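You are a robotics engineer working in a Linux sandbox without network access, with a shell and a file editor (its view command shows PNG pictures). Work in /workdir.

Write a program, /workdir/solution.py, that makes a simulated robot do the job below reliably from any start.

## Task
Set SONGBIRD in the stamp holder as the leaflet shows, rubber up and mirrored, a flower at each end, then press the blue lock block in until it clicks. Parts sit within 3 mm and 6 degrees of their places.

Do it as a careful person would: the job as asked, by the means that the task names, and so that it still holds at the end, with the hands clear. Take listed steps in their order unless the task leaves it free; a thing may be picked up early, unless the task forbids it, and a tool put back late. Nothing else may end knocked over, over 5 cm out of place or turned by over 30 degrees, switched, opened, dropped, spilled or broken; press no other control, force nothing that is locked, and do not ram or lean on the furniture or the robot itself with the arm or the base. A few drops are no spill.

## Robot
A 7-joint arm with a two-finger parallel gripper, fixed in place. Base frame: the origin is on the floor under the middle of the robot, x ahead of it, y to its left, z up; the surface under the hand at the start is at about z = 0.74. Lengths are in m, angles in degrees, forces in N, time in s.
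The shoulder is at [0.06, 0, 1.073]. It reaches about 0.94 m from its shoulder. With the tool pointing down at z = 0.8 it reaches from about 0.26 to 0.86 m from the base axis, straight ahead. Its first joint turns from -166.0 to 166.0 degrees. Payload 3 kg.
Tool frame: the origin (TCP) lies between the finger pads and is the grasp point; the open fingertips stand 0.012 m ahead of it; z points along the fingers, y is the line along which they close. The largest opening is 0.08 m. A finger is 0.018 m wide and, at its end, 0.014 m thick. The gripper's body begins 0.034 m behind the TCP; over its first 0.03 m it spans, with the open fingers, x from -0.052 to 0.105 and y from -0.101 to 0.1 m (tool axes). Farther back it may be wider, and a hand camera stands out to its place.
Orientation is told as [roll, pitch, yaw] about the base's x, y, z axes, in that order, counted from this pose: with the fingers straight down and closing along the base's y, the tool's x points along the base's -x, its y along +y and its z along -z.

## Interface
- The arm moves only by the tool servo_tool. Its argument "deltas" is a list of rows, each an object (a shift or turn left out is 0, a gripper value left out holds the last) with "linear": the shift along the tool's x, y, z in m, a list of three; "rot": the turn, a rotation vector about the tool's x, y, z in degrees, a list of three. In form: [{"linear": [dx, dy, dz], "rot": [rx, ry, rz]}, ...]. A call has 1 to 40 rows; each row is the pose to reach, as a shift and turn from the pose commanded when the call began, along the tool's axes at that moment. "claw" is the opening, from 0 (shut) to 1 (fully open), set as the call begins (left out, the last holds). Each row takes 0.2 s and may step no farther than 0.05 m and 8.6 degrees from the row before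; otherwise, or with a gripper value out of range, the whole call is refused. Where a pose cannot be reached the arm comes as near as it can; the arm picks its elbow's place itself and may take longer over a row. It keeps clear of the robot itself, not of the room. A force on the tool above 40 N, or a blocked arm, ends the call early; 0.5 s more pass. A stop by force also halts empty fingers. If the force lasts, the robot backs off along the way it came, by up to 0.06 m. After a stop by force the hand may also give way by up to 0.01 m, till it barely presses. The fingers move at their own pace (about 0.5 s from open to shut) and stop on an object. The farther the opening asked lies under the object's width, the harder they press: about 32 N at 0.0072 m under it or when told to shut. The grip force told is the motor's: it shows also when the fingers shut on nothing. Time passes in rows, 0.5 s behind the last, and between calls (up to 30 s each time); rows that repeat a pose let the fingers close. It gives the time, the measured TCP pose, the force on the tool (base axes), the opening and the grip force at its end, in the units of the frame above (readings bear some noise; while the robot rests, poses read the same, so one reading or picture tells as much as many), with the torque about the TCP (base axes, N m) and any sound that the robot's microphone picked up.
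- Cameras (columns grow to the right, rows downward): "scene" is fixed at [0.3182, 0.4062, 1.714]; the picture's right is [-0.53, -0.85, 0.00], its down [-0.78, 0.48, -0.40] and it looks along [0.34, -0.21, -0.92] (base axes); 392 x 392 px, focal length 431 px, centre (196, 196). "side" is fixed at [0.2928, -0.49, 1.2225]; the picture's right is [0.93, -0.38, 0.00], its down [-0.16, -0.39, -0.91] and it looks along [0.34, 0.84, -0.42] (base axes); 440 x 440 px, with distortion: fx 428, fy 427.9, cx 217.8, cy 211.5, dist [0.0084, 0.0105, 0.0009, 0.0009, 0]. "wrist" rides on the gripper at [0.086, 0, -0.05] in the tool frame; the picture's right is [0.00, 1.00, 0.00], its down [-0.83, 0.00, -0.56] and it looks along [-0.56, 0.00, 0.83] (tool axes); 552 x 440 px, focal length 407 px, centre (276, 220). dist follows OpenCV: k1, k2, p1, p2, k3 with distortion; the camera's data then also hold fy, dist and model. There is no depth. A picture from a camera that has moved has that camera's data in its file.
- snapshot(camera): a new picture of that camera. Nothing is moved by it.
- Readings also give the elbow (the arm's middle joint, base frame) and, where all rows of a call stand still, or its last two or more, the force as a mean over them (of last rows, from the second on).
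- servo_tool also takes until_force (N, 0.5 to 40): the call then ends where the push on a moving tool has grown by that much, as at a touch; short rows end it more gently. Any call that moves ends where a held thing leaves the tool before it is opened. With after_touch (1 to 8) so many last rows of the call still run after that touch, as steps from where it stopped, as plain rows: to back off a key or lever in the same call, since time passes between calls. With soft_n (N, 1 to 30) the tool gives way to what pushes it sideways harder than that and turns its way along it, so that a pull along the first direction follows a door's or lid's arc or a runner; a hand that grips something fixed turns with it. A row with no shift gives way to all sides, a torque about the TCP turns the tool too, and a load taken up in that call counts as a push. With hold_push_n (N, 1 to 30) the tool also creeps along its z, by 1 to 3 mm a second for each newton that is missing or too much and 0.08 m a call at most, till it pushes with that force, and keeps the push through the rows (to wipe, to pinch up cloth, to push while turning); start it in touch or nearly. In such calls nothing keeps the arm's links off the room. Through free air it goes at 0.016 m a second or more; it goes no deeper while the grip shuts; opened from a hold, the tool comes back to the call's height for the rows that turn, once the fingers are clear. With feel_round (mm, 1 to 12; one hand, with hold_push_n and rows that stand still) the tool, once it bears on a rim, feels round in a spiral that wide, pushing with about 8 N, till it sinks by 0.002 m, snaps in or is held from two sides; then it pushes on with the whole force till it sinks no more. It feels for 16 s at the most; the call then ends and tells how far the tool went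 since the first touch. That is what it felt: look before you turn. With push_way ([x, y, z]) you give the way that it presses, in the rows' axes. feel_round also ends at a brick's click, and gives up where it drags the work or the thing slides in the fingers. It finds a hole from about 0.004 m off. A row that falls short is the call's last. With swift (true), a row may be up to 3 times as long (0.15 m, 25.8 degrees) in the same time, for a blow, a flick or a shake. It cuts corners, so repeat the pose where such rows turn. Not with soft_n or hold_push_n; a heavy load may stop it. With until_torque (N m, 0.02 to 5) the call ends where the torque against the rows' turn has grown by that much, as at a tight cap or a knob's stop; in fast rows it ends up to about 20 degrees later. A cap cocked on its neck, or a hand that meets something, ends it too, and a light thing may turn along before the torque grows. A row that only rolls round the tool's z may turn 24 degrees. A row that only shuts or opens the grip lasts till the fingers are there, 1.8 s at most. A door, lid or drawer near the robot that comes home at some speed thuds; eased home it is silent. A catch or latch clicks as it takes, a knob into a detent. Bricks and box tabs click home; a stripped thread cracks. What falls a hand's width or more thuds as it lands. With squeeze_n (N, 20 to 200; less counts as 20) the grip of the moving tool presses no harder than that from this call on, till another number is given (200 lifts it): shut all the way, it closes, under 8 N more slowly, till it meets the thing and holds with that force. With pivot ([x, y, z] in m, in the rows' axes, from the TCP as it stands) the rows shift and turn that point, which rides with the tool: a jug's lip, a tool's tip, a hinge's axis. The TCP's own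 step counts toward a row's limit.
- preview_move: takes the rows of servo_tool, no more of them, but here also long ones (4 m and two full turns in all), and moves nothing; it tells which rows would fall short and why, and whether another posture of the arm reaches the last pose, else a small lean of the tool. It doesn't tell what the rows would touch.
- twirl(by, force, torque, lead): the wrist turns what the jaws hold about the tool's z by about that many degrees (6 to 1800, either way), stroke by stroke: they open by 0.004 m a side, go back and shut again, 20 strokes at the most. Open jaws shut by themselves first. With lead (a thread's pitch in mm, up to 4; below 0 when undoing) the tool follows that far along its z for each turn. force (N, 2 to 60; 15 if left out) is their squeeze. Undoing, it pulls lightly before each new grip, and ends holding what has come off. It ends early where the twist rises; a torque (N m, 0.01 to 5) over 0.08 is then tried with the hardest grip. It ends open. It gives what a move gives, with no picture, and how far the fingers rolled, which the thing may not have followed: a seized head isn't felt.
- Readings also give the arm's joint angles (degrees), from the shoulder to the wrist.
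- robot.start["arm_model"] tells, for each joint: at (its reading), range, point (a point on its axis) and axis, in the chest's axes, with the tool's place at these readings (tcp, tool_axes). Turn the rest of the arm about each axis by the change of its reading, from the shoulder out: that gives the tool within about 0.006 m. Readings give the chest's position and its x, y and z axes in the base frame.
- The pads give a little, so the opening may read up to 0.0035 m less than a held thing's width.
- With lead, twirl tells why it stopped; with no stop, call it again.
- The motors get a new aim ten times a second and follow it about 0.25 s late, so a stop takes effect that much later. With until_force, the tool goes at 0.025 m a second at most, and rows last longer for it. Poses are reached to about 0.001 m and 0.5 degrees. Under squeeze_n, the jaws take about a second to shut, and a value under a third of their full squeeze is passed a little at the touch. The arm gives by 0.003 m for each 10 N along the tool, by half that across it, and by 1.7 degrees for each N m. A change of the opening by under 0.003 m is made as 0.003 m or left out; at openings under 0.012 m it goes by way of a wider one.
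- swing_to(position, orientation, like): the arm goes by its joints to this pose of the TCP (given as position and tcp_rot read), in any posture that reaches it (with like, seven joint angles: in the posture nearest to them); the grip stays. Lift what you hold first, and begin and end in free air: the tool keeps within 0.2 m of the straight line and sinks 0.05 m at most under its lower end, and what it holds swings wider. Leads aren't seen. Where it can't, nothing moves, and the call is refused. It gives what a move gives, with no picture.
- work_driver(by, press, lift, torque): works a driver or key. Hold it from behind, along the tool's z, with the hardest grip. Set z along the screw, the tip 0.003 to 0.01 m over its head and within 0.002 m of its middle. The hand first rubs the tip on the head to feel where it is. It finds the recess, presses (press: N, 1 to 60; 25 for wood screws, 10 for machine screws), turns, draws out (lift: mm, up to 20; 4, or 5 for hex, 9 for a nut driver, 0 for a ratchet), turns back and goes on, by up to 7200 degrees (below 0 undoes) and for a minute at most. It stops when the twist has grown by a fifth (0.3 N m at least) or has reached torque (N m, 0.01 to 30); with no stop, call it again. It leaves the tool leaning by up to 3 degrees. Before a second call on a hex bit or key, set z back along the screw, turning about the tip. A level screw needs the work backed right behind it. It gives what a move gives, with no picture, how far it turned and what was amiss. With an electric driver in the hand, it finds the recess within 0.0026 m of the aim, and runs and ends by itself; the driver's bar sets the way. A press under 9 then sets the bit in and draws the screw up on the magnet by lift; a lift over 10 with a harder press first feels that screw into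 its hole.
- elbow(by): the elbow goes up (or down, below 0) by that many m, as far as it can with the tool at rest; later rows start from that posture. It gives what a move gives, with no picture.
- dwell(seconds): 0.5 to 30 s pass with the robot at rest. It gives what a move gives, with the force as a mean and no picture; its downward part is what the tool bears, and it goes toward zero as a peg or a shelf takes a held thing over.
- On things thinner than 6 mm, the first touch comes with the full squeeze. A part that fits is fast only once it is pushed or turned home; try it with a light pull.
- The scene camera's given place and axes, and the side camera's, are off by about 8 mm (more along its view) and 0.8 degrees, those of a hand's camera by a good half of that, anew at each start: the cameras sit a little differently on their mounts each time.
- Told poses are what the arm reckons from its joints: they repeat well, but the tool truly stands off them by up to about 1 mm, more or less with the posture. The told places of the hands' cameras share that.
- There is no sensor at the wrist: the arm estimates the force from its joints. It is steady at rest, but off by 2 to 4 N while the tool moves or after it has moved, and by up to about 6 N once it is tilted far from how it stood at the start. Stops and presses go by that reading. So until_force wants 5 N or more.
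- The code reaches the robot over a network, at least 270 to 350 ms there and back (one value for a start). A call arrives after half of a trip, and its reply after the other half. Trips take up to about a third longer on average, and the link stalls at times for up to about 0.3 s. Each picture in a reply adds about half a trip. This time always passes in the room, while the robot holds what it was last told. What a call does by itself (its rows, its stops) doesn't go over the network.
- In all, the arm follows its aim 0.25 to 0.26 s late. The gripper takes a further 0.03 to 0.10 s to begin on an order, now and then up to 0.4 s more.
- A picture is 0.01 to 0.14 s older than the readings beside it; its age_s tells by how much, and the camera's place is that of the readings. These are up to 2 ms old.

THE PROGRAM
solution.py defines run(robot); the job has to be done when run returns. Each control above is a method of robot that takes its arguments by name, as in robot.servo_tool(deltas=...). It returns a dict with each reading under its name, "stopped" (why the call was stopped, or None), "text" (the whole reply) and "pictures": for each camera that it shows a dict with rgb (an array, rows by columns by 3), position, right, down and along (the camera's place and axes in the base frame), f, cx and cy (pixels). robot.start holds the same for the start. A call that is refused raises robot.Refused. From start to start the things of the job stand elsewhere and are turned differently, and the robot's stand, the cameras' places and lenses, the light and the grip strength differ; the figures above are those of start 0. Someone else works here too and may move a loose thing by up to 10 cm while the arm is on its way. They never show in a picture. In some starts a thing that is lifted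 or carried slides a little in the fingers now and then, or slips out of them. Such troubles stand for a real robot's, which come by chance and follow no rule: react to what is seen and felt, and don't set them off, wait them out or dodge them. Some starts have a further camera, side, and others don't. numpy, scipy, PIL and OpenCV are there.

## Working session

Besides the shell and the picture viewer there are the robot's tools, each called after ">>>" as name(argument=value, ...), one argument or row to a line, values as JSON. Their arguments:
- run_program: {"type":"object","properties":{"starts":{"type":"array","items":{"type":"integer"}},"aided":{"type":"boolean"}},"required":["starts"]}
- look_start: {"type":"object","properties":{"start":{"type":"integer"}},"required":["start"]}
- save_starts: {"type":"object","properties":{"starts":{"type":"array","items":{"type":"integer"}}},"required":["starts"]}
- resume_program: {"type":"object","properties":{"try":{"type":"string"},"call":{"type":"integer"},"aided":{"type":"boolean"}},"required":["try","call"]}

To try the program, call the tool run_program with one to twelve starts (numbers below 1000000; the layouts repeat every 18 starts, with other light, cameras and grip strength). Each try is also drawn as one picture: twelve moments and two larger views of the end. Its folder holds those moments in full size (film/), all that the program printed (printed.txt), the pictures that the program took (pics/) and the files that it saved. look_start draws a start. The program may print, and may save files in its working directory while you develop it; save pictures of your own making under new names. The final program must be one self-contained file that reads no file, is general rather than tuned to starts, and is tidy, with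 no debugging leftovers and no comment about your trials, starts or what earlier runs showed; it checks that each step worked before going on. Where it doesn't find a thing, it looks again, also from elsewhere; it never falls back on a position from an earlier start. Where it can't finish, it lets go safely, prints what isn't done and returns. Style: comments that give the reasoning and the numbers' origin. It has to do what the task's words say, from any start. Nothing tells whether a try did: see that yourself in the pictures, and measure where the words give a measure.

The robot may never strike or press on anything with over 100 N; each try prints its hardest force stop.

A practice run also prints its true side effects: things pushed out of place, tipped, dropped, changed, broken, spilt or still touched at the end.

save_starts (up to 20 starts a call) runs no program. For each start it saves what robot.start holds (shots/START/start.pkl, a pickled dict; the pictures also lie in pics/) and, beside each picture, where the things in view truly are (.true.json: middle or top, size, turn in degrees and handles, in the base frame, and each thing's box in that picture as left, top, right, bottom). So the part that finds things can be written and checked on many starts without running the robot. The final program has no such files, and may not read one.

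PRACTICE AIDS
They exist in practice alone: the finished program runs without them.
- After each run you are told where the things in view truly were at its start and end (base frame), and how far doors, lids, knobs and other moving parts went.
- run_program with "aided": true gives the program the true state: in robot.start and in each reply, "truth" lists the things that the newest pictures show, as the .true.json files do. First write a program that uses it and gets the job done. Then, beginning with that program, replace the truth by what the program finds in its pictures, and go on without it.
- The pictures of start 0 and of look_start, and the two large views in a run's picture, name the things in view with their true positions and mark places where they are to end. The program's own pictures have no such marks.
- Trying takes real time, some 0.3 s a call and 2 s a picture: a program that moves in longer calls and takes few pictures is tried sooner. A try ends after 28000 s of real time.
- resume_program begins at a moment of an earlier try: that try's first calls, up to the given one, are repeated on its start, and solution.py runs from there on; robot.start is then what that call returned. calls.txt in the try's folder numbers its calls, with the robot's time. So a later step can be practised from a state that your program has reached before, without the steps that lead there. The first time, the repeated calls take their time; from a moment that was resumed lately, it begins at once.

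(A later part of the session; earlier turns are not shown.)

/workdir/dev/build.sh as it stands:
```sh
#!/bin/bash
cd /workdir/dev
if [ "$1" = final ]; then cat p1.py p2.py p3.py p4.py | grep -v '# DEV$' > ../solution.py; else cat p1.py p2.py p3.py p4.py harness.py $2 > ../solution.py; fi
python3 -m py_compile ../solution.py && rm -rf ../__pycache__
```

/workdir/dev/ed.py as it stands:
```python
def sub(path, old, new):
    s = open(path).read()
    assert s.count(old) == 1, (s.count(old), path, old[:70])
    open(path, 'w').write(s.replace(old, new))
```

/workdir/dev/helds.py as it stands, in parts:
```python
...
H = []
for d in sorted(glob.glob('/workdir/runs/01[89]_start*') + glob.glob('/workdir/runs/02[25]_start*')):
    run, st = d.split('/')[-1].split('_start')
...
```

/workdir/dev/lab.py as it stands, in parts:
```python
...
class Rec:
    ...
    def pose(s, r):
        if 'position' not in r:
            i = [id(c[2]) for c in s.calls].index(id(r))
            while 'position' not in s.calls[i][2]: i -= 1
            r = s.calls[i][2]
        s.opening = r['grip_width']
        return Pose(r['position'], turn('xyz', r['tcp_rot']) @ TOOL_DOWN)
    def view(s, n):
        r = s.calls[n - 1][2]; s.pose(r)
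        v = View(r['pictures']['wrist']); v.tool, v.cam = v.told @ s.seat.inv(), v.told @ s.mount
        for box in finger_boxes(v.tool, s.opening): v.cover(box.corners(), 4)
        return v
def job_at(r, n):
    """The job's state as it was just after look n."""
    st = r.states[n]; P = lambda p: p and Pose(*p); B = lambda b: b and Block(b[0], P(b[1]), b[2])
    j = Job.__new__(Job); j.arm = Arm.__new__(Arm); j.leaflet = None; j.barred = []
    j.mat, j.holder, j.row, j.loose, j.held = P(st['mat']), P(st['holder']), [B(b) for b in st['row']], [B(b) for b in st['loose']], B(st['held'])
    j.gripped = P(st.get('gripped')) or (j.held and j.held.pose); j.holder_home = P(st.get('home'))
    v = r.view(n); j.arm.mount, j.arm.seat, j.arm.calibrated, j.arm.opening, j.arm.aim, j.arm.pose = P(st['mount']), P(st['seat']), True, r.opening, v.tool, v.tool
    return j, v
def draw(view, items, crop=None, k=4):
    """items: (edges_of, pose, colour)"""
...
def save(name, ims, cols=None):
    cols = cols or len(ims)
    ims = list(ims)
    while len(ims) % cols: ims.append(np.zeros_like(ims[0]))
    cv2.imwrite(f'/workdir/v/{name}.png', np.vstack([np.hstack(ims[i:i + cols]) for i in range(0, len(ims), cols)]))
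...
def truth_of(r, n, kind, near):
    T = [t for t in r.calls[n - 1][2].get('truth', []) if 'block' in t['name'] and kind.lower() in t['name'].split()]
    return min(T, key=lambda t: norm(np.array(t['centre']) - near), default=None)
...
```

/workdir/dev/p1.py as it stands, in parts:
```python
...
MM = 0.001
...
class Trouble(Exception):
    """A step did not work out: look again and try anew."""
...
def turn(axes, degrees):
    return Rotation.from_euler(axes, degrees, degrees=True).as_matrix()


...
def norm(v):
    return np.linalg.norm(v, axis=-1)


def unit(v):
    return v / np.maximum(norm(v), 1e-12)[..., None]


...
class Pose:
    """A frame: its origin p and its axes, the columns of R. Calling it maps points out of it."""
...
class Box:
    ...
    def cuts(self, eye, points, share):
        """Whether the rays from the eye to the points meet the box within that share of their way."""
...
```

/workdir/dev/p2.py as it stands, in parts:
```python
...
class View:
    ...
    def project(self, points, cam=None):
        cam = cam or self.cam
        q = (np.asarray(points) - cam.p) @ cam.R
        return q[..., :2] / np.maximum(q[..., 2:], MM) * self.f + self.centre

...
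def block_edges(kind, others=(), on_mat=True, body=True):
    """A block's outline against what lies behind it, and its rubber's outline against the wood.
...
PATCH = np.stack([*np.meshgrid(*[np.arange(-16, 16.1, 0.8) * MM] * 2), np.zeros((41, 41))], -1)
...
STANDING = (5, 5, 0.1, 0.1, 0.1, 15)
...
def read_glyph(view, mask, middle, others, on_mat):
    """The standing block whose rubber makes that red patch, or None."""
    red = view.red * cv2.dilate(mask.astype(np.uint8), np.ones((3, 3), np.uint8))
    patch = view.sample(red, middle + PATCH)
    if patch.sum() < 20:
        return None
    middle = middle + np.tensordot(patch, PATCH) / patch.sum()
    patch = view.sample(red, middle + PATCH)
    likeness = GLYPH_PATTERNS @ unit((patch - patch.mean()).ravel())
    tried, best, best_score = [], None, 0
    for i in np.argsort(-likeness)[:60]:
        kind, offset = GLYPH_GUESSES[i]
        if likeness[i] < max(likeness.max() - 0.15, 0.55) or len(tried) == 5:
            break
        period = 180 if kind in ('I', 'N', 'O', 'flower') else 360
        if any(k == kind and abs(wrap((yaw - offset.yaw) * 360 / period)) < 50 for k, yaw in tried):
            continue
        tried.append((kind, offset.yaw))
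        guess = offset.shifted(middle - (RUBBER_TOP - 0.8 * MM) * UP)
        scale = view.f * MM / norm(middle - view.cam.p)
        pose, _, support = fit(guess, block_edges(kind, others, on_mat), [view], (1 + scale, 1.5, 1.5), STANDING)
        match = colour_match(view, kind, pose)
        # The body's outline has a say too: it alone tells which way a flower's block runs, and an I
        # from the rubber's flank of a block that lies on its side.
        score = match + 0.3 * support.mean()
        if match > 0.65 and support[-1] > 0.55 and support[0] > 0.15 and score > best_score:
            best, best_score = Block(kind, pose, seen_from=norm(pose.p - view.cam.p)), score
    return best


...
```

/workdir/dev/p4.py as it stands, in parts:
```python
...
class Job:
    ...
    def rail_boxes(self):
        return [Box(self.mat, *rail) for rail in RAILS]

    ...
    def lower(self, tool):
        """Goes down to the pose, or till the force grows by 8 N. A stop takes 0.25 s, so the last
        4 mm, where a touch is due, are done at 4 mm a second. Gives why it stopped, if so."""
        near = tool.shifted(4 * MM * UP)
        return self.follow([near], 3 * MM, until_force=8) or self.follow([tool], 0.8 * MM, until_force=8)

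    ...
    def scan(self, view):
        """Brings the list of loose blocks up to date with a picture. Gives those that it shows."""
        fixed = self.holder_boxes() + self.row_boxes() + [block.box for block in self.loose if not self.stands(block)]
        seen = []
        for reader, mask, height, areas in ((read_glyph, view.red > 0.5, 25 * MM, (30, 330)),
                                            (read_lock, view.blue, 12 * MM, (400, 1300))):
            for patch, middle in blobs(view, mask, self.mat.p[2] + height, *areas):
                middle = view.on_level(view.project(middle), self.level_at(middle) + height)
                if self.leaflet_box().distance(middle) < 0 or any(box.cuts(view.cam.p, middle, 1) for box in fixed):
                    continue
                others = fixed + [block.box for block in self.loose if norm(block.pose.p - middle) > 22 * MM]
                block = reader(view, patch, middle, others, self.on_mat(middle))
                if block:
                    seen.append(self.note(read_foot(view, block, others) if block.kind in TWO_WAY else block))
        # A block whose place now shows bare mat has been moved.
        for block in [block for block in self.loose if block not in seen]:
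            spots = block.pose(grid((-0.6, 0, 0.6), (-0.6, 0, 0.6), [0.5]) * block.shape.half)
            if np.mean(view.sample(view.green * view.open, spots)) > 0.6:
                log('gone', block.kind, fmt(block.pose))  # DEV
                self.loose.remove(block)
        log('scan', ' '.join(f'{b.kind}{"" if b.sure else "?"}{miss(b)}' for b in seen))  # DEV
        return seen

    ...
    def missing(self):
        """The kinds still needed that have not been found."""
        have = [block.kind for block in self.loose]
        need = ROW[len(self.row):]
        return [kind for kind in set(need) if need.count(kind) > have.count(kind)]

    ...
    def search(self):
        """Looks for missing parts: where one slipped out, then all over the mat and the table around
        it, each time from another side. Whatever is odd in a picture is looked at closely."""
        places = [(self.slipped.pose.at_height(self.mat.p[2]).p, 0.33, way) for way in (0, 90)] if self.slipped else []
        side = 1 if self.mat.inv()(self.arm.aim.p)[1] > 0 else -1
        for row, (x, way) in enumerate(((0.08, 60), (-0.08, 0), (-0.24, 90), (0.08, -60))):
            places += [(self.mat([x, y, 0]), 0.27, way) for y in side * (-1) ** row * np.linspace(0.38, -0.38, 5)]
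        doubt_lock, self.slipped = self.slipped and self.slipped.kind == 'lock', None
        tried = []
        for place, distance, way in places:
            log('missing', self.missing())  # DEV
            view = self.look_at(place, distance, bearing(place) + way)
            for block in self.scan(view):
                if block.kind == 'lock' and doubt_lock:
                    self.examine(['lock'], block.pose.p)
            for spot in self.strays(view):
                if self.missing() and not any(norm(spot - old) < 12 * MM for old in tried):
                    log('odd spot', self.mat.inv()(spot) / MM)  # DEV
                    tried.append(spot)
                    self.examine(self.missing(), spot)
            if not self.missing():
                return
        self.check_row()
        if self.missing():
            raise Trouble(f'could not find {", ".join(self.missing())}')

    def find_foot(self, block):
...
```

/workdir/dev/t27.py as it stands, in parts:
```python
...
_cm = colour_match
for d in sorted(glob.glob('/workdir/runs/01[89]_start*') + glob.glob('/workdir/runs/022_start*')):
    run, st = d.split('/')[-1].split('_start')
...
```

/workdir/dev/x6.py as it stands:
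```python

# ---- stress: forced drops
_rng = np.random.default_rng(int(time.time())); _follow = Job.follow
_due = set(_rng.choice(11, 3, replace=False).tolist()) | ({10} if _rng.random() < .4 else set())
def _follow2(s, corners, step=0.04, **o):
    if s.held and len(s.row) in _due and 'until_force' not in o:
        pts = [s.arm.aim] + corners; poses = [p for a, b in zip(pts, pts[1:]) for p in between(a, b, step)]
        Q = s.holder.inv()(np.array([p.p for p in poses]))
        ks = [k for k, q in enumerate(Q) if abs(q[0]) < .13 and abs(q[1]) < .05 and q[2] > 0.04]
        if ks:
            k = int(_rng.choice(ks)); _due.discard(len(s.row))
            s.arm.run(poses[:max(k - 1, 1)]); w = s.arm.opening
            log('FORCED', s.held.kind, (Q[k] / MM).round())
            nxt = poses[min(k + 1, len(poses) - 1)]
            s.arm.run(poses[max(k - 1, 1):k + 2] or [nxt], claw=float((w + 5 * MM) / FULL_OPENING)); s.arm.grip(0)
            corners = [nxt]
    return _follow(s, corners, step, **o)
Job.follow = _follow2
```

```bash
cd /workdir/dev; cat > t31.py <<'E'
exec(open('lab.py').read())
cv2.setNumThreads(1)
def log(*a): pass
res = []
_fit, _cm, _rg = fit, colour_match, read_glyph
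cur = {}
def fit(*a, **k):
    o = _fit(*a, **k); cur['sup'] = o[2]; return o
def colour_match(view, kind, pose):
    m = _cm(view, kind, pose)
    if 'c' in cur: cur['c'].append((kind, m, cur['sup'].copy(), pose.p, pose.yaw))
    return m
def read_glyph(view, mask, middle, others, on_mat):
    cur['c'] = []; b = _rg(view, mask, middle, others, on_mat); c = cur.pop('c')
    T = [t for t in cur['T'] if 'block' in t['name']]
    t = min(T, key=lambda t: norm(np.array(t['centre']) - middle), default=None)
    if t and norm((np.array(t['centre']) - middle)[:2]) > .02: t = None
    hidden = any(o.cuts(view.cam.p, middle + PATCH[8:33:6, 8:33:6].reshape(-1, 3), 1).any() for o in others)
    res.append(dict(key=cur['key'], c=c, t=t, d=norm(middle - view.cam.p), el=np.degrees(np.arcsin(unit(view.cam.p - middle)[2])), uv=view.project(middle), hidden=hidden))
    return b
ds = sorted(glob.glob('/workdir/runs/01[89]_start*') + glob.glob('/workdir/runs/022_start*'))
for d in ds[int(sys.argv[1])::2]:
    run, st = d.split('/')[-1].split('_start'); r = Rec(int(run), st)
    ns = [int(l.split('#')[1]) for l in r.log if 'look #' in l]
    for n in [n for n in ns if n < 450 and r.states[n]['holder'] and not r.states[n]['held'] and 'seat' in r.states[n]]:
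        j, v = job_at(r, n); cur['T'] = r.calls[n - 1][2].get('truth', []); cur['key'] = (run, st, n); j.mat = Pose(*r.states[ns[15]]['mat'])
        j.scan(v)
pickle.dump(res, open(f'g{sys.argv[1]}.pkl', 'wb'))
E
time (python3 t31.py 0 & python3 t31.py 1; wait)
cat > t32.py <<'E'
import pickle, numpy as np
np.set_printoptions(precision=2, suppress=True, linewidth=200)
R = pickle.load(open('g0.pkl', 'rb')) + pickle.load(open('g1.pkl', 'rb'))
def ev(accept, show=False):
    ok = bad = 0
    for r in R:
        c = [x for x in r['c'] if accept(x, r)]
        if not c: continue
        k, m, s, p, yaw = max(c, key=lambda x: x[1] + .3 * x[2].mean()); t = r['t']
        per = 180 if k in ('I', 'N', 'O', 'S', 'flower') else 360
        good = t and k.lower() in t['name'].split() and t.get('tilt', 0) < 12 and abs((yaw - t['yaw'] + per / 2) % per - per / 2) < 15
        ok += bool(good); bad += not good
        if show and not good: print(r['key'], k, t and (t['name'], t.get('tilt'), round(yaw - t['yaw'])), round(m, 2), s, round(r['d'], 2), round(r['el']), r['uv'].round(), r['hidden'])
    return ok, bad
if __name__ == '__main__':
    print(len(R), ev(lambda x, r: x[1] > .65 and x[2][-1] > .55 and x[2][0] > .15, True))
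    for m in (.65, .7, .73, .76):
        print(m, [ev(lambda x, r: x[1] > m and x[2][-1] > s and x[2][0] > .15) for s in (.55, .65, .75, .85)])
E
python3 t32.py | tail -50
```

```text
('018', '13', 125) N ('letter b block', 0, -1) 0.68 [0.86 0.67] 0.55 11 [232. 410.] False
('018', '13', 292) T None 0.73 [0.97 0.91] 0.4 16 [230. 360.] False
('018', '17', 229) flower ('letter s block', 0, 186) 0.65 [0.98 0.91] 0.51 13 [250. 397.] False
('018', '17', 229) flower ('letter a block', 0, 55) 0.71 [0.87 0.72] 0.53 13 [294. 400.] False
('019', '25', 124) I ('letter d block', 90, -15) 0.8 [0.27 0.93] 0.19 66 [258. 136.] False
('019', '25', 132) I ('letter d block', 90, -19) 0.83 [0.42 1.  ] 0.31 73 [295. 303.] False
('019', '5', 238) O ('letter d block', 17, 63) 0.72 [0.4  0.66] 0.22 51 [137. 230.] True
('022', '25', 134) I ('letter r block', 90, -168) 0.66 [0.3  0.57] 0.19 69 [301. 115.] False
('022', '25', 169) I ('letter r block', 90, 12) 0.66 [0.16 0.57] 0.19 69 [305. 118.] False
('022', '25', 199) I ('letter r block', 90, 12) 0.71 [0.23 0.7 ] 0.2 64 [328. 142.] False
('022', '25', 258) I ('letter r block', 90, 12) 0.66 [0.29 0.6 ] 0.19 69 [300. 116.] False
('022', '25', 317) I ('letter r block', 90, 12) 0.68 [0.28 0.63] 0.2 64 [326. 146.] False
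('022', '25', 344) I ('letter r block', 90, 12) 0.67 [0.29 0.57] 0.2 64 [333. 144.] False
('022', '25', 371) I ('letter r block', 90, 12) 0.7 [0.25 0.67] 0.2 64 [332. 141.] False
('022', '25', 399) I ('letter r block', 90, -167) 0.73 [0.25 0.67] 0.2 64 [331. 143.] False
('022', '25', 430) I ('letter r block', 90, 12) 0.7 [0.23 0.6 ] 0.2 64 [338. 145.] False
('019', '19', 191) T None 0.67 [0.98 0.98] 0.41 25 [ 44. 432.] False
('019', '4', 264) R ('letter n block', 0, 177) 0.79 [0.98 0.57] 0.43 15 [ 55. 357.] False
('019', '4', 264) flower ('letter a block', 0, 59) 0.69 [0.53 0.88] 0.47 14 [130. 377.] False
('019', '4', 362) B ('letter n block', 0, 178) 0.76 [0.98 0.6 ] 0.43 16 [ 59. 358.] False
('022', '13', 146) I None 0.69 [0.22 0.63] 0.2 64 [294. 157.] False
('022', '13', 255) T None 0.77 [0.97 0.91] 0.4 16 [227. 359.] False
('022', '2', 154) I ('letter b block', 90, 116) 0.67 [0.38 0.83] 0.29 81 [327. 152.] False
4366 (4003, 23)
0.65 [(4003, 23), (3998, 17), (3976, 11), (3874, 7)]
0.7 [(3949, 11), (3944, 10), (3924, 5), (3826, 4)]
0.73 [(3862, 7), (3857, 7), (3838, 4), (3743, 4)]
0.76 [(3680, 5), (3676, 5), (3659, 3), (3581, 3)]
real	2m26.776s
user	4m42.921s
sys	0m4.339s
```

```bash
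cd /workdir/dev; python3 - <<'E'
from t32 import *
for el in (20, 25, 30):
    print(el, [ev(lambda x, r: r['el'] > el and x[1] > .68 and x[2][-1] > .7 and x[2][0] > b) for b in (.15, .3, .45, .55)])
ev(lambda x, r: r['el'] > 25 and x[1] > .68 and x[2][-1] > .7 and x[2][0] > .15, True)
print('lost by body<.45:')
for r in R:
    c = [x for x in r['c'] if r['el'] > 25 and x[1] > .68 and x[2][-1] > .7 and .15 < x[2][0]]
    if c:
        x = max(c, key=lambda x: x[1] + .3 * x[2].mean())
        if x[2][0] < .45: print(r['key'], x[0], r['t'] and (r['t']['name'], r['t']['centre'][2]), round(x[1], 2), x[2], round(r['d'], 2), round(r['el']))
E
```

```text
20 [(3956, 2), (3954, 1), (3941, 0), (3915, 0)]
25 [(3939, 2), (3937, 1), (3924, 0), (3898, 0)]
30 [(3755, 2), (3753, 1), (3740, 0), (3714, 0)]
('019', '25', 124) I ('letter d block', 90, -15) 0.8 [0.27 0.93] 0.19 66 [258. 136.] False
('019', '25', 132) I ('letter d block', 90, -19) 0.83 [0.42 1.  ] 0.31 73 [295. 303.] False
lost by body<.45:
('018', '24', 32) I ('letter i block', 0.762) 0.7 [0.4 1. ] 0.27 35
('018', '24', 41) I ('letter i block', 0.762) 0.8 [0.42 1.  ] 0.21 38
('018', '24', 44) I ('letter i block', 0.762) 0.82 [0.42 1.  ] 0.2 40
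('019', '25', 124) I ('letter d block', 0.749) 0.8 [0.27 0.93] 0.19 66
('019', '25', 132) I ('letter d block', 0.749) 0.83 [0.42 1.  ] 0.31 73
('018', '19', 31) I ('letter i block', 0.762) 0.7 [0.43 1.  ] 0.27 34
('018', '19', 33) I ('letter i block', 0.762) 0.8 [0.43 1.  ] 0.23 41
('018', '19', 141) I ('letter i block', 0.762) 0.82 [0.43 1.  ] 0.18 38
('018', '19', 146) I ('letter i block', 0.762) 0.85 [0.38 1.  ] 0.18 39
('018', '19', 224) G ('letter g block', 0.762) 0.89 [0.22 0.81] 0.14 41
('019', '19', 249) I ('letter i block', 0.762) 0.79 [0.42 1.  ] 0.18 39
('019', '19', 253) I ('letter i block', 0.762) 0.86 [0.42 1.  ] 0.18 39
('019', '19', 335) G ('letter g block', 0.762) 0.91 [0.24 0.88] 0.13 42
('019', '24', 47) I ('letter i block', 0.762) 0.81 [0.42 1.  ] 0.21 38
('019', '24', 49) I ('letter i block', 0.762) 0.83 [0.43 1.  ] 0.2 40
('022', '13', 110) I ('letter i block', 0.762) 0.96 [0.42 1.  ] 0.18 39
```

```bash
cd /workdir/dev; python3 - <<'E'
from ed import sub
sub('p2.py', """    if patch.sum() < 20:
        return None
""", """    if patch.sum() < 20 or unit(view.cam.p - middle)[2] < 0.4:      # seen flatter, the letters look alike
        return None
""")
sub('p2.py', """        if match > 0.65 and support[-1] > 0.55 and support[0] > 0.15 and score > best_score:
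""", """        if match > 0.68 and support[-1] > 0.7 and support[0] > (0.5 if kind == 'I' else 0.15) and score > best_score:
""")
sub('p4.py', """                others = fixed + [block.box for block in self.loose if norm(block.pose.p - middle) > 22 * MM]
""", """                others = fixed + self.rail_boxes()
                others += [block.box for block in self.loose if norm(block.pose.p - middle) > 22 * MM]
""")
sub('p4.py', """        if self.missing():
            raise Trouble(f'could not find {", ".join(self.missing())}')
""", """        if missing := self.missing():
            self.loose = []     # it may have been taken for another block, so all are read afresh
            raise Trouble(f'could not find {", ".join(missing)}')
""")
E
(python3 t31.py 0 & python3 t31.py 1; wait); python3 - <<'E'
from t32 import *
print(ev(lambda x, r: x[1] > .68 and x[2][-1] > .7 and x[2][0] > (.5 if x[0] == 'I' else .15), True))
for r in R:
    c = [x for x in r['c'] if x[1] > .68 and x[2][-1] > .7]
    if c:
        x = max(c, key=lambda x: x[1] + .3 * x[2].mean())
        if x[2][0] < (.6 if x[0] == 'I' else .2): print(r['key'], x[0], r['t'] and (r['t']['name'], r['t']['centre'][2]), round(x[1], 2), x[2], round(r['d'], 2), round(r['el']))
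E
python3 t27.py | grep -v "14 \[\] \[\]"
```

```text
(3928, 0)
('018', '13', 92) I ('letter i block', 0.762) 0.96 [0.45 1.  ] 0.18 38
('018', '13', 109) I ('letter i block', 0.754) 0.78 [0.02 0.77] 0.12 66
('018', '24', 26) I ('letter i block', 0.762) 0.78 [0.53 1.  ] 0.32 60
('018', '24', 30) I ('letter i block', 0.762) 0.82 [0.58 1.  ] 0.29 58
('018', '24', 32) I ('letter i block', 0.762) 0.7 [0.4 1. ] 0.27 35
('018', '24', 41) I ('letter i block', 0.762) 0.8 [0.42 1.  ] 0.21 38
('018', '24', 44) I ('letter i block', 0.762) 0.82 [0.42 1.  ] 0.2 40
('018', '24', 46) I ('letter i block', 0.762) 0.89 [0.53 1.  ] 0.19 42
('019', '13', 17) I ('letter i block', 0.762) 0.87 [0.58 1.  ] 0.29 71
('019', '13', 152) I ('letter i block', 0.762) 0.87 [0.53 1.  ] 0.27 66
('019', '13', 237) I ('letter i block', 0.762) 0.88 [0.54 1.  ] 0.27 64
('019', '13', 244) I ('letter i block', 0.762) 0.87 [0.53 1.  ] 0.27 66
('019', '13', 332) I ('letter i block', 0.762) 0.88 [0.53 1.  ] 0.27 66
('019', '13', 363) I ('letter i block', 0.762) 0.81 [0.47 1.  ] 0.36 52
('019', '13', 392) I ('letter i block', 0.762) 0.88 [0.53 1.  ] 0.27 66
('019', '25', 124) I ('letter d block', 0.749) 0.8 [0.27 0.93] 0.19 66
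('019', '25', 132) I ('letter d block', 0.749) 0.83 [0.42 1.  ] 0.31 73
('019', '5', 419) I ('letter g block', 0.758) 0.76 [0.  0.9] 0.19 66
('018', '19', 31) I ('letter i block', 0.762) 0.7 [0.43 1.  ] 0.27 34
('018', '19', 33) I ('letter i block', 0.762) 0.8 [0.43 1.  ] 0.23 41
('018', '19', 141) I ('letter i block', 0.762) 0.82 [0.43 1.  ] 0.18 38
('018', '19', 144) I ('letter i block', 0.762) 0.87 [0.53 1.  ] 0.18 39
('018', '19', 146) I ('letter i block', 0.762) 0.85 [0.38 1.  ] 0.18 39
('019', '19', 247) I ('letter i block', 0.762) 0.88 [0.52 1.  ] 0.18 39
('019', '19', 249) I ('letter i block', 0.762) 0.79 [0.42 1.  ] 0.18 39
('019', '19', 253) I ('letter i block', 0.762) 0.86 [0.42 1.  ] 0.18 39
('019', '24', 24) I ('letter i block', 0.762) 0.79 [0.52 1.  ] 0.32 60
('019', '24', 47) I ('letter i block', 0.762) 0.81 [0.42 1.  ] 0.21 38
('019', '24', 49) I ('letter i block', 0.762) 0.83 [0.43 1.  ] 0.2 40
('019', '24', 51) I ('letter i block', 0.762) 0.89 [0.53 1.  ] 0.19 41
('022', '13', 17) I ('letter i block', 0.762) 0.91 [0.5 1. ] 0.29 71
('022', '13', 110) I ('letter i block', 0.762) 0.96 [0.42 1.  ] 0.18 39
('022', '2', 95) I ('letter i block', 0.762) 0.92 [0.43 1.  ] 0.16 68
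('022', '2', 264) I ('letter n block', 0.757) 0.75 [0.07 0.97] 0.31 84
018 19 24 13 ['G'] []
019 0 22 14 [] [(9, 'flower', 'flower block')]
019 19 24 13 ['G'] []
019 4 21 14 [] [(9, 'I', 'letter n block')]
022 10 15 12 ['S', 'I'] []
022 13 33 13 ['I'] []
022 25 30 14 [] [(9, 'S', 'letter s block')]
[675, 5, 3]
flower [0.69 0.75 0.87]; A [0.68 0.75 0.86]; B [0.57 0.69 0.86]; D [0.74 0.8  0.86]; E [0.5  0.72 0.79]; G [0.73 0.77 0.86]; I [0.55 0.72 0.79]; N [0.73 0.76 0.84]; O [0.51 0.72 0.82]; R [0.69 0.73 0.84]; S [0.74 0.77 0.85]; T [0.71 0.72 0.81]; 
```

```bash
cd /workdir/dev; cat > t33.py <<'E'
from lab import *
ims = []
for run, st, n in ((22, 2, 95), (18, 19, 141), (19, 13, 152), (19, 25, 132)):
    r = Rec(run, st); j, v = job_at(r, n)
    t = truth_of(r, n, 'I' if st != 25 else 'D', j.holder.p); p = Pose(np.array(t['centre']) - [0, 0, .001], turn('z', t['yaw']))
    p, _, s = fit(p, block_edges('I', j.rail_boxes()), [v], (3, 1.5), STANDING); print(s)
    u, w = np.clip(v.project(p.p).astype(int), 50, [500, 390])
    ims.append(draw(v, [(block_edges('I', j.rail_boxes()), p, (0, 255, 255))] * (st != 25), (u - 50, w - 50, u + 50, w + 50), 4))
save('a', ims, 4)
E
python3 t33.py
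```

```text
[0.46 1.  ]
[0.43 1.  ]
[0.53 1.  ]
[0.45 0.  ]
```

View /workdir/v/a.png

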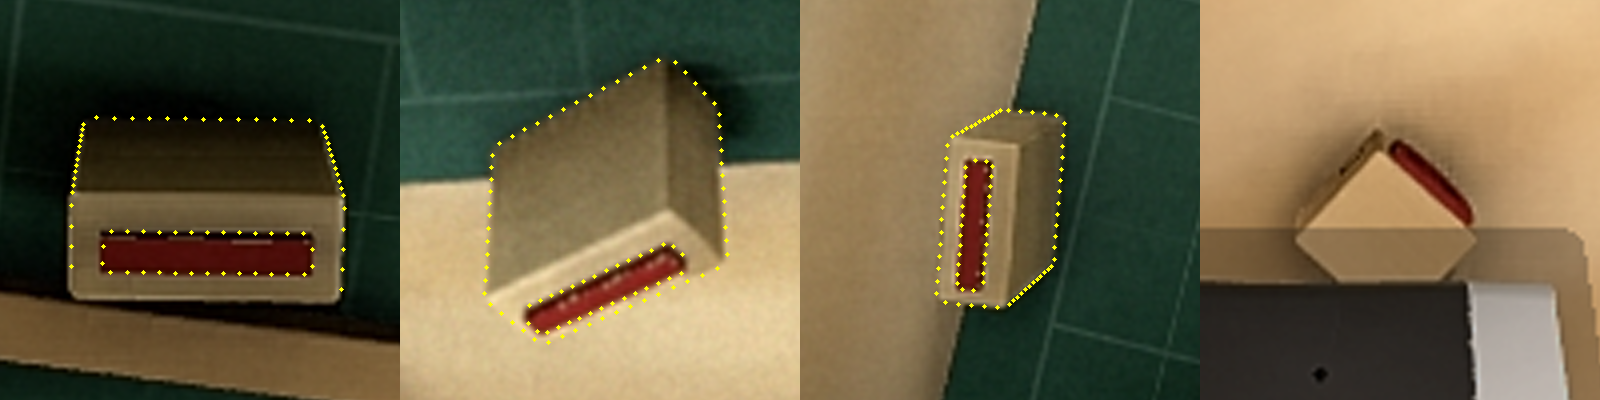

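```bash
cd /workdir/dev; python3 - <<'E'
from ed import sub
sub('p2.py', """        # The body's outline has a say too: it alone tells which way a flower's block runs, and an I
        # from the rubber's flank of a block that lies on its side.
        score = match + 0.3 * support.mean()
        if match > 0.68 and support[-1] > 0.7 and support[0] > (0.5 if kind == 'I' else 0.15) and score > best_score:
""", """        # The body's outline has a say too: it alone tells which way a flower's block runs, and an I
        # from the rubber's flank of a block that lies on its side. Shade may hide most of it.
        score = match + 0.3 * support.mean()
        outline_due = 0.5 if kind == 'I' and not on_mat else 0.15
        if match > 0.68 and support[-1] > 0.7 and support[0] > outline_due and score > best_score:
""")
E
python3 t27.py | grep -v "14 \[\] \[\]"; ./build.sh dev x6.py
```

```text
018 19 24 13 ['G'] []
019 0 22 14 [] [(9, 'flower', 'flower block')]
019 19 24 13 ['G'] []
019 4 21 14 [] [(9, 'I', 'letter n block')]
022 10 15 12 ['S', 'I'] []
022 25 30 14 [] [(9, 'S', 'letter s block')]
[676, 4, 3]
flower [0.69 0.75 0.87]; A [0.68 0.75 0.86]; B [0.57 0.69 0.86]; D [0.74 0.8  0.86]; E [0.5  0.72 0.79]; G [0.73 0.77 0.86]; I [0.55 0.72 0.8 ]; N [0.73 0.76 0.84]; O [0.51 0.72 0.82]; R [0.69 0.73 0.84]; S [0.74 0.77 0.85]; T [0.71 0.72 0.81]; 
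```

>>> run_program(
  starts=[1,3,6,7,8,11,12,16],
  aided=true,
)

```text
start 1: the program ran to its end; ended at 924 s after 522 calls; force stops 0; side effects: none; picture: runs/026_start1/film.png
truly, at the start (base frame, m): brass stamp holder middle [0.586, 0.165, 0.762], turned 176.0 degrees; flower block middle [0.643, 0.455, 0.762], turned -93.0 degrees; letter d block middle [0.756, 0.329, 0.762], turned 133.0 degrees; letter r block middle [0.643, -0.055, 0.762], turned -91.0 degrees; letter i block middle [0.819, 0.431, 0.762], turned 31.0 degrees; letter b block middle [0.809, 0.008, 0.762], turned -81.0 degrees; letter g block middle [0.825, -0.12, 0.762], turned 99.0 degrees; letter n block middle [0.707, 0.276, 0.762], turned 53.0 degrees; letter o block middle [0.629, -0.016, 0.762], turned -63.0 degrees; letter s block middle [0.723, 0.38, 0.762], turned -94.0 degrees; flower block middle [0.629, -0.144, 0.762], turned 89.0 degrees; blue lock block middle [0.762, -0.247, 0.761], turned 74.0 degrees; letter a block middle [0.643, 0.395, 0.762], turned -90.0 degrees; word stamp project board middle [0.673, 0.17, 0.747], turned -90.0 degrees
truly, at the end (base frame, m): brass stamp holder middle [0.625, 0.165, 0.763], turned 176.0 degrees; flower block middle [0.562, 0.17, 0.78], turned -4.0 degrees; letter d block middle [0.694, 0.161, 0.78], turned 176.0 degrees; letter r block middle [0.677, 0.161, 0.78], turned 176.0 degrees; letter i block middle [0.662, 0.163, 0.78], turned 176.0 degrees; letter b block middle [0.648, 0.164, 0.78], turned 176.0 degrees; letter g block middle [0.631, 0.165, 0.78], turned 176.0 degrees; letter n block middle [0.613, 0.167, 0.78], turned 176.0 degrees; letter o block middle [0.595, 0.168, 0.78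], turned 176.0 degrees; letter s block middle [0.578, 0.169, 0.78], turned 176.0 degrees; flower block middle [0.711, 0.159, 0.78], turned 176.0 degrees; blue lock block middle [0.542, 0.172, 0.779], turned -4.0 degrees; word stamp project board middle [0.673, 0.17, 0.747], turned -90.0 degrees; letter e block middle [0.723, -0.04, 0.762], turned -89.0 degrees; word stamp leaflet middle [0.943, 0.17, 0.873], turned -90.0 degrees; letter a block middle [0.643, 0.395, 0.762], turned -90.0 degrees
flower slipped out of the fingers
I slipped out of the fingers
I slipped out of the fingers
S slipped out of the fingers
Done: SONGBIRD is set and the lock block has clicked.

start 3: the program ran to its end; ended at 745 s after 431 calls; force stops 0; side effects: none; picture: runs/026_start3/film.png
truly, at the start (base frame, m): brass stamp holder middle [0.613, 0.127, 0.762], turned -23.0 degrees; flower block middle [0.718, 0.394, 0.762], turned -166.0 degrees; letter d block middle [0.772, 0.199, 0.762], turned 73.0 degrees; letter r block middle [0.693, -0.105, 0.762], turned -91.0 degrees; letter i block middle [0.773, 0.39, 0.762], turned -87.0 degrees; letter b block middle [0.74, 0.01, 0.762], turned 147.0 degrees; letter g block middle [0.799, -0.142, 0.762], turned -158.0 degrees; letter n block middle [0.721, 0.25, 0.762], turned 18.0 degrees; letter o block middle [0.678, -0.016, 0.762], turned 31.0 degrees; letter s block middle [0.773, 0.33, 0.762], turned -94.0 degrees; flower block middle [0.722, -0.17, 0.762], turned -50.0 degrees; blue lock block middle [0.807, -0.277, 0.761], turned -15.0 degrees; letter e block middle [0.773, -0.09, 0.762], turned -89.0 degrees
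truly, at the end (base frame, m): brass stamp holder middle [0.613, 0.127, 0.762], turned -23.0 degrees; flower block middle [0.533, 0.16, 0.778], turned 157.0 degrees; letter d block middle [0.548, 0.154, 0.778], turned -23.0 degrees; letter r block middle [0.564, 0.147, 0.778], turned -23.0 degrees; letter i block middle [0.577, 0.141, 0.779], turned -23.0 degrees; letter b block middle [0.59, 0.136, 0.779], turned -23.0 degrees; letter g block middle [0.607, 0.129, 0.779], turned -23.0 degrees; letter n block middle [0.623, 0.122, 0.779], turned -23.0 degrees; letter o block middle [0.639, 0.115, 0.779], turned -23.0 degrees; letter s block middle [0.656, 0.108, 0.78], turned -22.0 degrees; flower block middle [0.671, 0.102, 0.78], turned -23.0 degrees; blue lock block middle [0.689, 0.095, 0.779], turned 157.0 degrees; letter a block middle [0.693, 0.345, 0.762], turned -90.0 degrees; word stamp project board middle [0.723, 0.12, 0.747], turned -90.0 degrees; letter t block middle [0.773, 0.45, 0.762], turned -94.0 degrees; letter e block middle [0.773, -0.09, 0.762], turned -89.0 degrees
flower slipped out of the fingers
I slipped out of the fingers
S slipped out of the fingers
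Done: SONGBIRD is set and the lock block has clicked.

start 6: the program ran to its end; ended at 1075 s after 600 calls; force stops 0; side effects: none; picture: runs/026_start6/film.png
truly, at the start (base frame, m): brass stamp holder middle [0.567, 0.25, 0.763], turned 43.0 degrees; flower block middle [0.64, 0.491, 0.762], turned -33.0 degrees; letter d block middle [0.759, 0.292, 0.762], turned 77.0 degrees; letter r block middle [0.67, -0.026, 0.762], turned 44.0 degrees; letter i block middle [0.808, 0.465, 0.762], turned 41.0 degrees; letter b block middle [0.742, 0.084, 0.762], turned -123.0 degrees; letter g block middle [0.797, -0.088, 0.762], turned -137.0 degrees; letter n block middle [0.666, 0.384, 0.762], turned 96.0 degrees; letter o block middle [0.63, 0.091, 0.762], turned 39.0 degrees; letter s block middle [0.711, 0.431, 0.762], turned -93.0 degrees; flower block middle [0.653, -0.12, 0.762], turned 99.0 degrees; blue lock block middle [0.768, -0.17, 0.761], turned -123.0 degrees; word stamp project board middle [0.666, 0.22, 0.747], turned -89.0 degrees
truly, at the end (base frame, m): brass stamp holder middle [0.567, 0.25, 0.763], turned 43.0 degrees; flower block middle [0.505, 0.19, 0.78], turned 43.0 degrees; letter d block middle [0.517, 0.202, 0.78], turned 43.0 degrees; letter r block middle [0.53, 0.214, 0.78], turned 43.0 degrees; letter i block middle [0.54, 0.223, 0.78], turned 43.0 degrees; letter b block middle [0.55, 0.233, 0.78], turned 43.0 degrees; letter g block middle [0.563, 0.245, 0.78], turned 43.0 degrees; letter n block middle [0.576, 0.257, 0.78], turned 43.0 degrees; letter o block middle [0.589, 0.27, 0.78], turned 43.0 degrees; letter s block middle [0.602, 0.282, 0.78], turned 43.0 degrees; flower block middle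 [0.614, 0.294, 0.78], turned 43.0 degrees; blue lock block middle [0.628, 0.306, 0.779], turned 43.0 degrees; letter a block middle [0.63, 0.444, 0.762], turned -89.0 degrees; word stamp project board middle [0.666, 0.22, 0.747], turned -89.0 degrees; letter t block middle [0.708, 0.551, 0.762], turned -93.0 degrees
flower slipped out of the fingers
R slipped out of the fingers
O slipped out of the fingers
lock slipped out of the fingers
Done: SONGBIRD is set and the lock block has clicked.

start 7: the program ran to its end; ended at 796 s after 454 calls; force stops 0; side effects: none; picture: runs/026_start7/film.png
truly, at the start (base frame, m): brass stamp holder middle [0.526, 0.237, 0.762], turned 11.0 degrees; flower block middle [0.654, 0.491, 0.762], turned -46.0 degrees; letter d block middle [0.747, 0.342, 0.762], turned -165.0 degrees; letter r block middle [0.623, 0.027, 0.762], turned 39.0 degrees; letter i block middle [0.723, 0.49, 0.762], turned -87.0 degrees; letter b block middle [0.761, 0.138, 0.762], turned -6.0 degrees; letter g block middle [0.813, -0.059, 0.762], turned 48.0 degrees; letter n block middle [0.678, 0.338, 0.762], turned -122.0 degrees; letter o block middle [0.644, 0.102, 0.762], turned -51.0 degrees; letter s block middle [0.748, 0.435, 0.762], turned -85.0 degrees; flower block middle [0.664, -0.044, 0.762], turned 34.0 degrees; blue lock block middle [0.741, -0.157, 0.761], turned 32.0 degrees; word stamp project board middle [0.673, 0.22, 0.747], turned -90.0 degrees; letter a block middle [0.643, 0.445, 0.762], turned -90.0 degrees; letter e block middle [0.723, 0.01, 0.762], turned -89.0 degrees
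truly, at the end (base frame, m): brass stamp holder middle [0.555, 0.238, 0.762], turned 11.0 degrees; flower block middle [0.47, 0.221, 0.778], turned 11.0 degrees; letter d block middle [0.486, 0.224, 0.778], turned 11.0 degrees; letter r block middle [0.503, 0.227, 0.778], turned 11.0 degrees; letter i block middle [0.518, 0.23, 0.778], turned 11.0 degrees; letter b block middle [0.531, 0.233, 0.779], turned 12.0 degrees; letter g block middle [0.549, 0.237, 0.779], turned 11.0 degrees; letter n block middle [0.566, 0.241, 0.779], turned 11.0 degrees; letter o block middle [0.583, 0.244, 0.779], turned 11.0 degrees; letter s block middle [0.601, 0.247, 0.78], turned 11.0 degrees; flower block middle [0.616, 0.251, 0.78], turned 11.0 degrees; blue lock block middle [0.636, 0.254, 0.779], turned -169.0 degrees; letter a block middle [0.643, 0.445, 0.762], turned -90.0 degrees; word stamp project board middle [0.673, 0.22, 0.747], turned -90.0 degrees; letter t block middle [0.723, 0.55, 0.762], turned -94.0 degrees
D slipped out of the fingers
R slipped out of the fingers
lock slipped out of the fingers
Done: SONGBIRD is set and the lock block has clicked.

start 8: the program ran to its end; ended at 857 s after 487 calls; force stops 0; side effects: none; picture: runs/026_start8/film.png
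truly, at the start (base frame, m): brass stamp holder middle [0.551, 0.263, 0.762], turned 142.0 degrees; flower block middle [0.62, 0.525, 0.762], turned 82.0 degrees; letter d block middle [0.732, 0.318, 0.762], turned -57.0 degrees; letter r block middle [0.643, -0.005, 0.762], turned -91.0 degrees; letter i block middle [0.69, 0.495, 0.762], turned -50.0 degrees; letter b block middle [0.738, 0.181, 0.762], turned 70.0 degrees; letter g block middle [0.704, -0.039, 0.762], turned 60.0 degrees; letter n block middle [0.643, 0.385, 0.762], turned -93.0 degrees; letter o block middle [0.672, 0.043, 0.762], turned 37.0 degrees; letter s block middle [0.699, 0.418, 0.762], turned 28.0 degrees; flower block middle [0.646, -0.041, 0.762], turned -58.0 degrees; blue lock block middle [0.8, -0.072, 0.761], turned 169.0 degrees; letter a block middle [0.643, 0.445, 0.762], turned -90.0 degrees
truly, at the end (base frame, m): brass stamp holder middle [0.585, 0.263, 0.763], turned 127.0 degrees; flower block middle [0.637, 0.194, 0.78], turned 127.0 degrees; letter d block middle [0.627, 0.207, 0.78], turned 127.0 degrees; letter r block middle [0.616, 0.221, 0.78], turned 126.0 degrees; letter i block middle [0.608, 0.233, 0.78], turned 127.0 degrees; letter b block middle [0.599, 0.244, 0.78], turned 127.0 degrees; letter g block middle [0.589, 0.259, 0.78], turned 127.0 degrees; letter n block middle [0.578, 0.272, 0.78], turned 127.0 degrees; letter o block middle [0.568, 0.287, 0.78], turned 127.0 degrees; letter s block middle [0.557, 0.301, 0.78], turned 127.0 degrees; flower block middle [0.548, 0.314, 0.78], turned -53.0 degrees; blue lock block middle [0.536, 0.33, 0.779], turned 127.0 degrees; word stamp project board middle [0.673, 0.22, 0.747], turned -90.0 degrees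; letter e block middle [0.723, 0.01, 0.762], turned -89.0 degrees; letter a block middle [0.643, 0.445, 0.762], turned -90.0 degrees; word stamp leaflet middle [0.943, 0.22, 0.873], turned -90.0 degrees
D slipped out of the fingers
I slipped out of the fingers
B slipped out of the fingers
lock slipped out of the fingers
Done: SONGBIRD is set and the lock block has clicked.

start 11: the program ran to its end; ended at 1049 s after 585 calls; force stops 0; side effects: none; picture: runs/026_start11/film.png
truly, at the start (base frame, m): brass stamp holder middle [0.552, 0.277, 0.763], turned 112.0 degrees; flower block middle [0.643, 0.555, 0.762], turned -93.0 degrees; letter d block middle [0.771, 0.33, 0.762], turned -171.0 degrees; letter r block middle [0.659, 0.049, 0.762], turned -64.0 degrees; letter i block middle [0.735, 0.53, 0.762], turned -102.0 degrees; letter b block middle [0.81, 0.125, 0.762], turned -133.0 degrees; letter g block middle [0.812, -0.041, 0.762], turned 128.0 degrees; letter n block middle [0.658, 0.41, 0.762], turned -100.0 degrees; letter o block middle [0.635, 0.091, 0.762], turned 42.0 degrees; letter s block middle [0.715, 0.468, 0.762], turned 4.0 degrees; flower block middle [0.689, -0.01, 0.762], turned -78.0 degrees; blue lock block middle [0.721, -0.127, 0.761], turned -174.0 degrees; word stamp project board middle [0.673, 0.27, 0.747], turned -90.0 degrees
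truly, at the end (base frame, m): brass stamp holder middle [0.561, 0.28, 0.763], turned 107.0 degrees; flower block middle [0.543, 0.341, 0.78], turned -73.0 degrees; letter d block middle [0.582, 0.213, 0.78], turned 107.0 degrees; letter r block middle [0.577, 0.23, 0.78], turned 107.0 degrees; letter i block middle [0.572, 0.244, 0.78], turned 107.0 degrees; letter b block middle [0.568, 0.258, 0.78], turned 107.0 degrees; letter g block middle [0.563, 0.275, 0.78], turned 107.0 degrees; letter n block middle [0.558, 0.291, 0.78], turned 107.0 degrees; letter o block middle [0.553, 0.308, 0.78], turned 107.0 degrees; letter s block middle [0.548, 0.325, 0.78], turned 107.0 degrees; flower block middle [0.586, 0.197, 0.78], turned -73.0 degrees; blue lock block middle [0.537, 0.359, 0.779], turned 107.0 degrees; word stamp project board middle [0.673, 0.27, 0.747], turned -90.0 degrees; letter e block middle [0.723, 0.06, 0.762], turned -89.0 degrees; letter a block middle [0.643, 0.495, 0.762], turned -90.0 degrees; word stamp leaflet middle [0.951, 0.262, 0.873], turned -90.0 degrees
D slipped out of the fingers
R slipped out of the fingers
lock slipped out of the fingers
lock has slid in the fingers
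Done: SONGBIRD is set and the lock block has clicked.

start 12: the program ran to its end; ended at 986 s after 548 calls; force stops 0; side effects: none; picture: runs/026_start12/film.png
truly, at the start (base frame, m): brass stamp holder middle [0.52, 0.146, 0.762], turned 87.0 degrees; flower block middle [0.632, 0.46, 0.762], turned -92.0 degrees; letter d block middle [0.794, 0.247, 0.762], turned 105.0 degrees; letter r block middle [0.648, -0.068, 0.762], turned -17.0 degrees; letter i block middle [0.732, 0.441, 0.762], turned 145.0 degrees; letter b block middle [0.682, 0.003, 0.762], turned -79.0 degrees; letter g block middle [0.688, -0.158, 0.762], turned 128.0 degrees; letter n block middle [0.66, 0.34, 0.762], turned -134.0 degrees; letter o block middle [0.637, 0.01, 0.762], turned -88.0 degrees; letter s block middle [0.787, 0.36, 0.762], turned -96.0 degrees; flower block middle [0.639, -0.11, 0.762], turned -87.0 degrees; blue lock block middle [0.753, -0.24, 0.761], turned -119.0 degrees; letter a block middle [0.633, 0.4, 0.762], turned -89.0 degrees; word stamp project board middle [0.665, 0.175, 0.747], turned -89.0 degrees
truly, at the end (base frame, m): brass stamp holder middle [0.519, 0.146, 0.762], turned 87.0 degrees; flower block middle [0.521, 0.209, 0.779], turned -93.0 degrees; letter d block middle [0.514, 0.076, 0.779], turned 87.0 degrees; letter r block middle [0.515, 0.093, 0.779], turned 87.0 degrees; letter i block middle [0.516, 0.107, 0.779], turned 87.0 degrees; letter b block middle [0.516, 0.122, 0.779], turned 87.0 degrees; letter g block middle [0.518, 0.14, 0.779], turned 87.0 degrees; letter n block middle [0.519, 0.157, 0.779], turned 87.0 degrees; letter o block middle [0.519, 0.175, 0.779], turned 87.0 degrees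; letter s block middle [0.52, 0.193, 0.779], turned 87.0 degrees; flower block middle [0.513, 0.059, 0.779], turned 87.0 degrees; blue lock block middle [0.522, 0.228, 0.779], turned -93.0 degrees; word stamp project board middle [0.665, 0.175, 0.747], turned -89.0 degrees; letter a block middle [0.633, 0.4, 0.762], turned -89.0 degrees; letter e block middle [0.718, -0.034, 0.762], turned -88.0 degrees; word stamp leaflet middle [0.943, 0.17, 0.873], turned -90.0 degrees
flower slipped out of the fingers
I slipped out of the fingers
G slipped out of the fingers
S slipped out of the fingers
flower slipped out of the fingers
Done: SONGBIRD is set and the lock block has clicked.

start 16: the program ran to its end; ended at 1015 s after 571 calls; force stops 0; side effects: none; picture: runs/026_start16/film.png
truly, at the start (base frame, m): brass stamp holder middle [0.541, 0.244, 0.763], turned -111.0 degrees; flower block middle [0.656, 0.5, 0.762], turned 127.0 degrees; letter d block middle [0.769, 0.306, 0.762], turned -3.0 degrees; letter r block middle [0.636, -0.012, 0.762], turned -103.0 degrees; letter i block middle [0.785, 0.463, 0.762], turned 157.0 degrees; letter b block middle [0.663, 0.043, 0.762], turned 107.0 degrees; letter g block middle [0.676, -0.059, 0.762], turned -91.0 degrees; letter n block middle [0.656, 0.398, 0.762], turned 88.0 degrees; letter o block middle [0.647, 0.128, 0.762], turned -24.0 degrees; letter s block middle [0.711, 0.412, 0.762], turned -5.0 degrees; flower block middle [0.63, -0.081, 0.762], turned -97.0 degrees; blue lock block middle [0.707, -0.131, 0.761], turned -161.0 degrees; letter a block middle [0.62, 0.439, 0.762], turned -93.0 degrees
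truly, at the end (base frame, m): brass stamp holder middle [0.542, 0.244, 0.763], turned -111.0 degrees; flower block middle [0.519, 0.184, 0.78], turned 69.0 degrees; letter d block middle [0.567, 0.309, 0.78], turned -111.0 degrees; letter r block middle [0.56, 0.293, 0.78], turned -111.0 degrees; letter i block middle [0.555, 0.279, 0.78], turned -111.0 degrees; letter b block middle [0.55, 0.266, 0.78], turned -111.0 degrees; letter g block middle [0.544, 0.249, 0.78], turned -111.0 degrees; letter n block middle [0.537, 0.233, 0.78], turned -111.0 degrees; letter o block middle [0.531, 0.217, 0.78], turned -111.0 degrees; letter s block middle [0.524, 0.2, 0.78], turned -111.0 degrees; flower block middle [0.572, 0.324, 0.78], turned 69.0 degrees; blue lock block middle [0.512, 0.167, 0.779], turned -111.0 degrees; letter a block middle [0.62, 0.439, 0.762], turned -93.0 degrees; word stamp project board middle [0.639, 0.213, 0.747], turned -93.0 degrees; letter t block middle [0.705, 0.54, 0.762], turned -97.0 degrees; letter e block middle [0.679, 0.001, 0.762], turned -92.0 degrees
flower slipped out of the fingers
R slipped out of the fingers
O slipped out of the fingers
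lock slipped out of the fingers
Done: SONGBIRD is set and the lock block has clicked.
```

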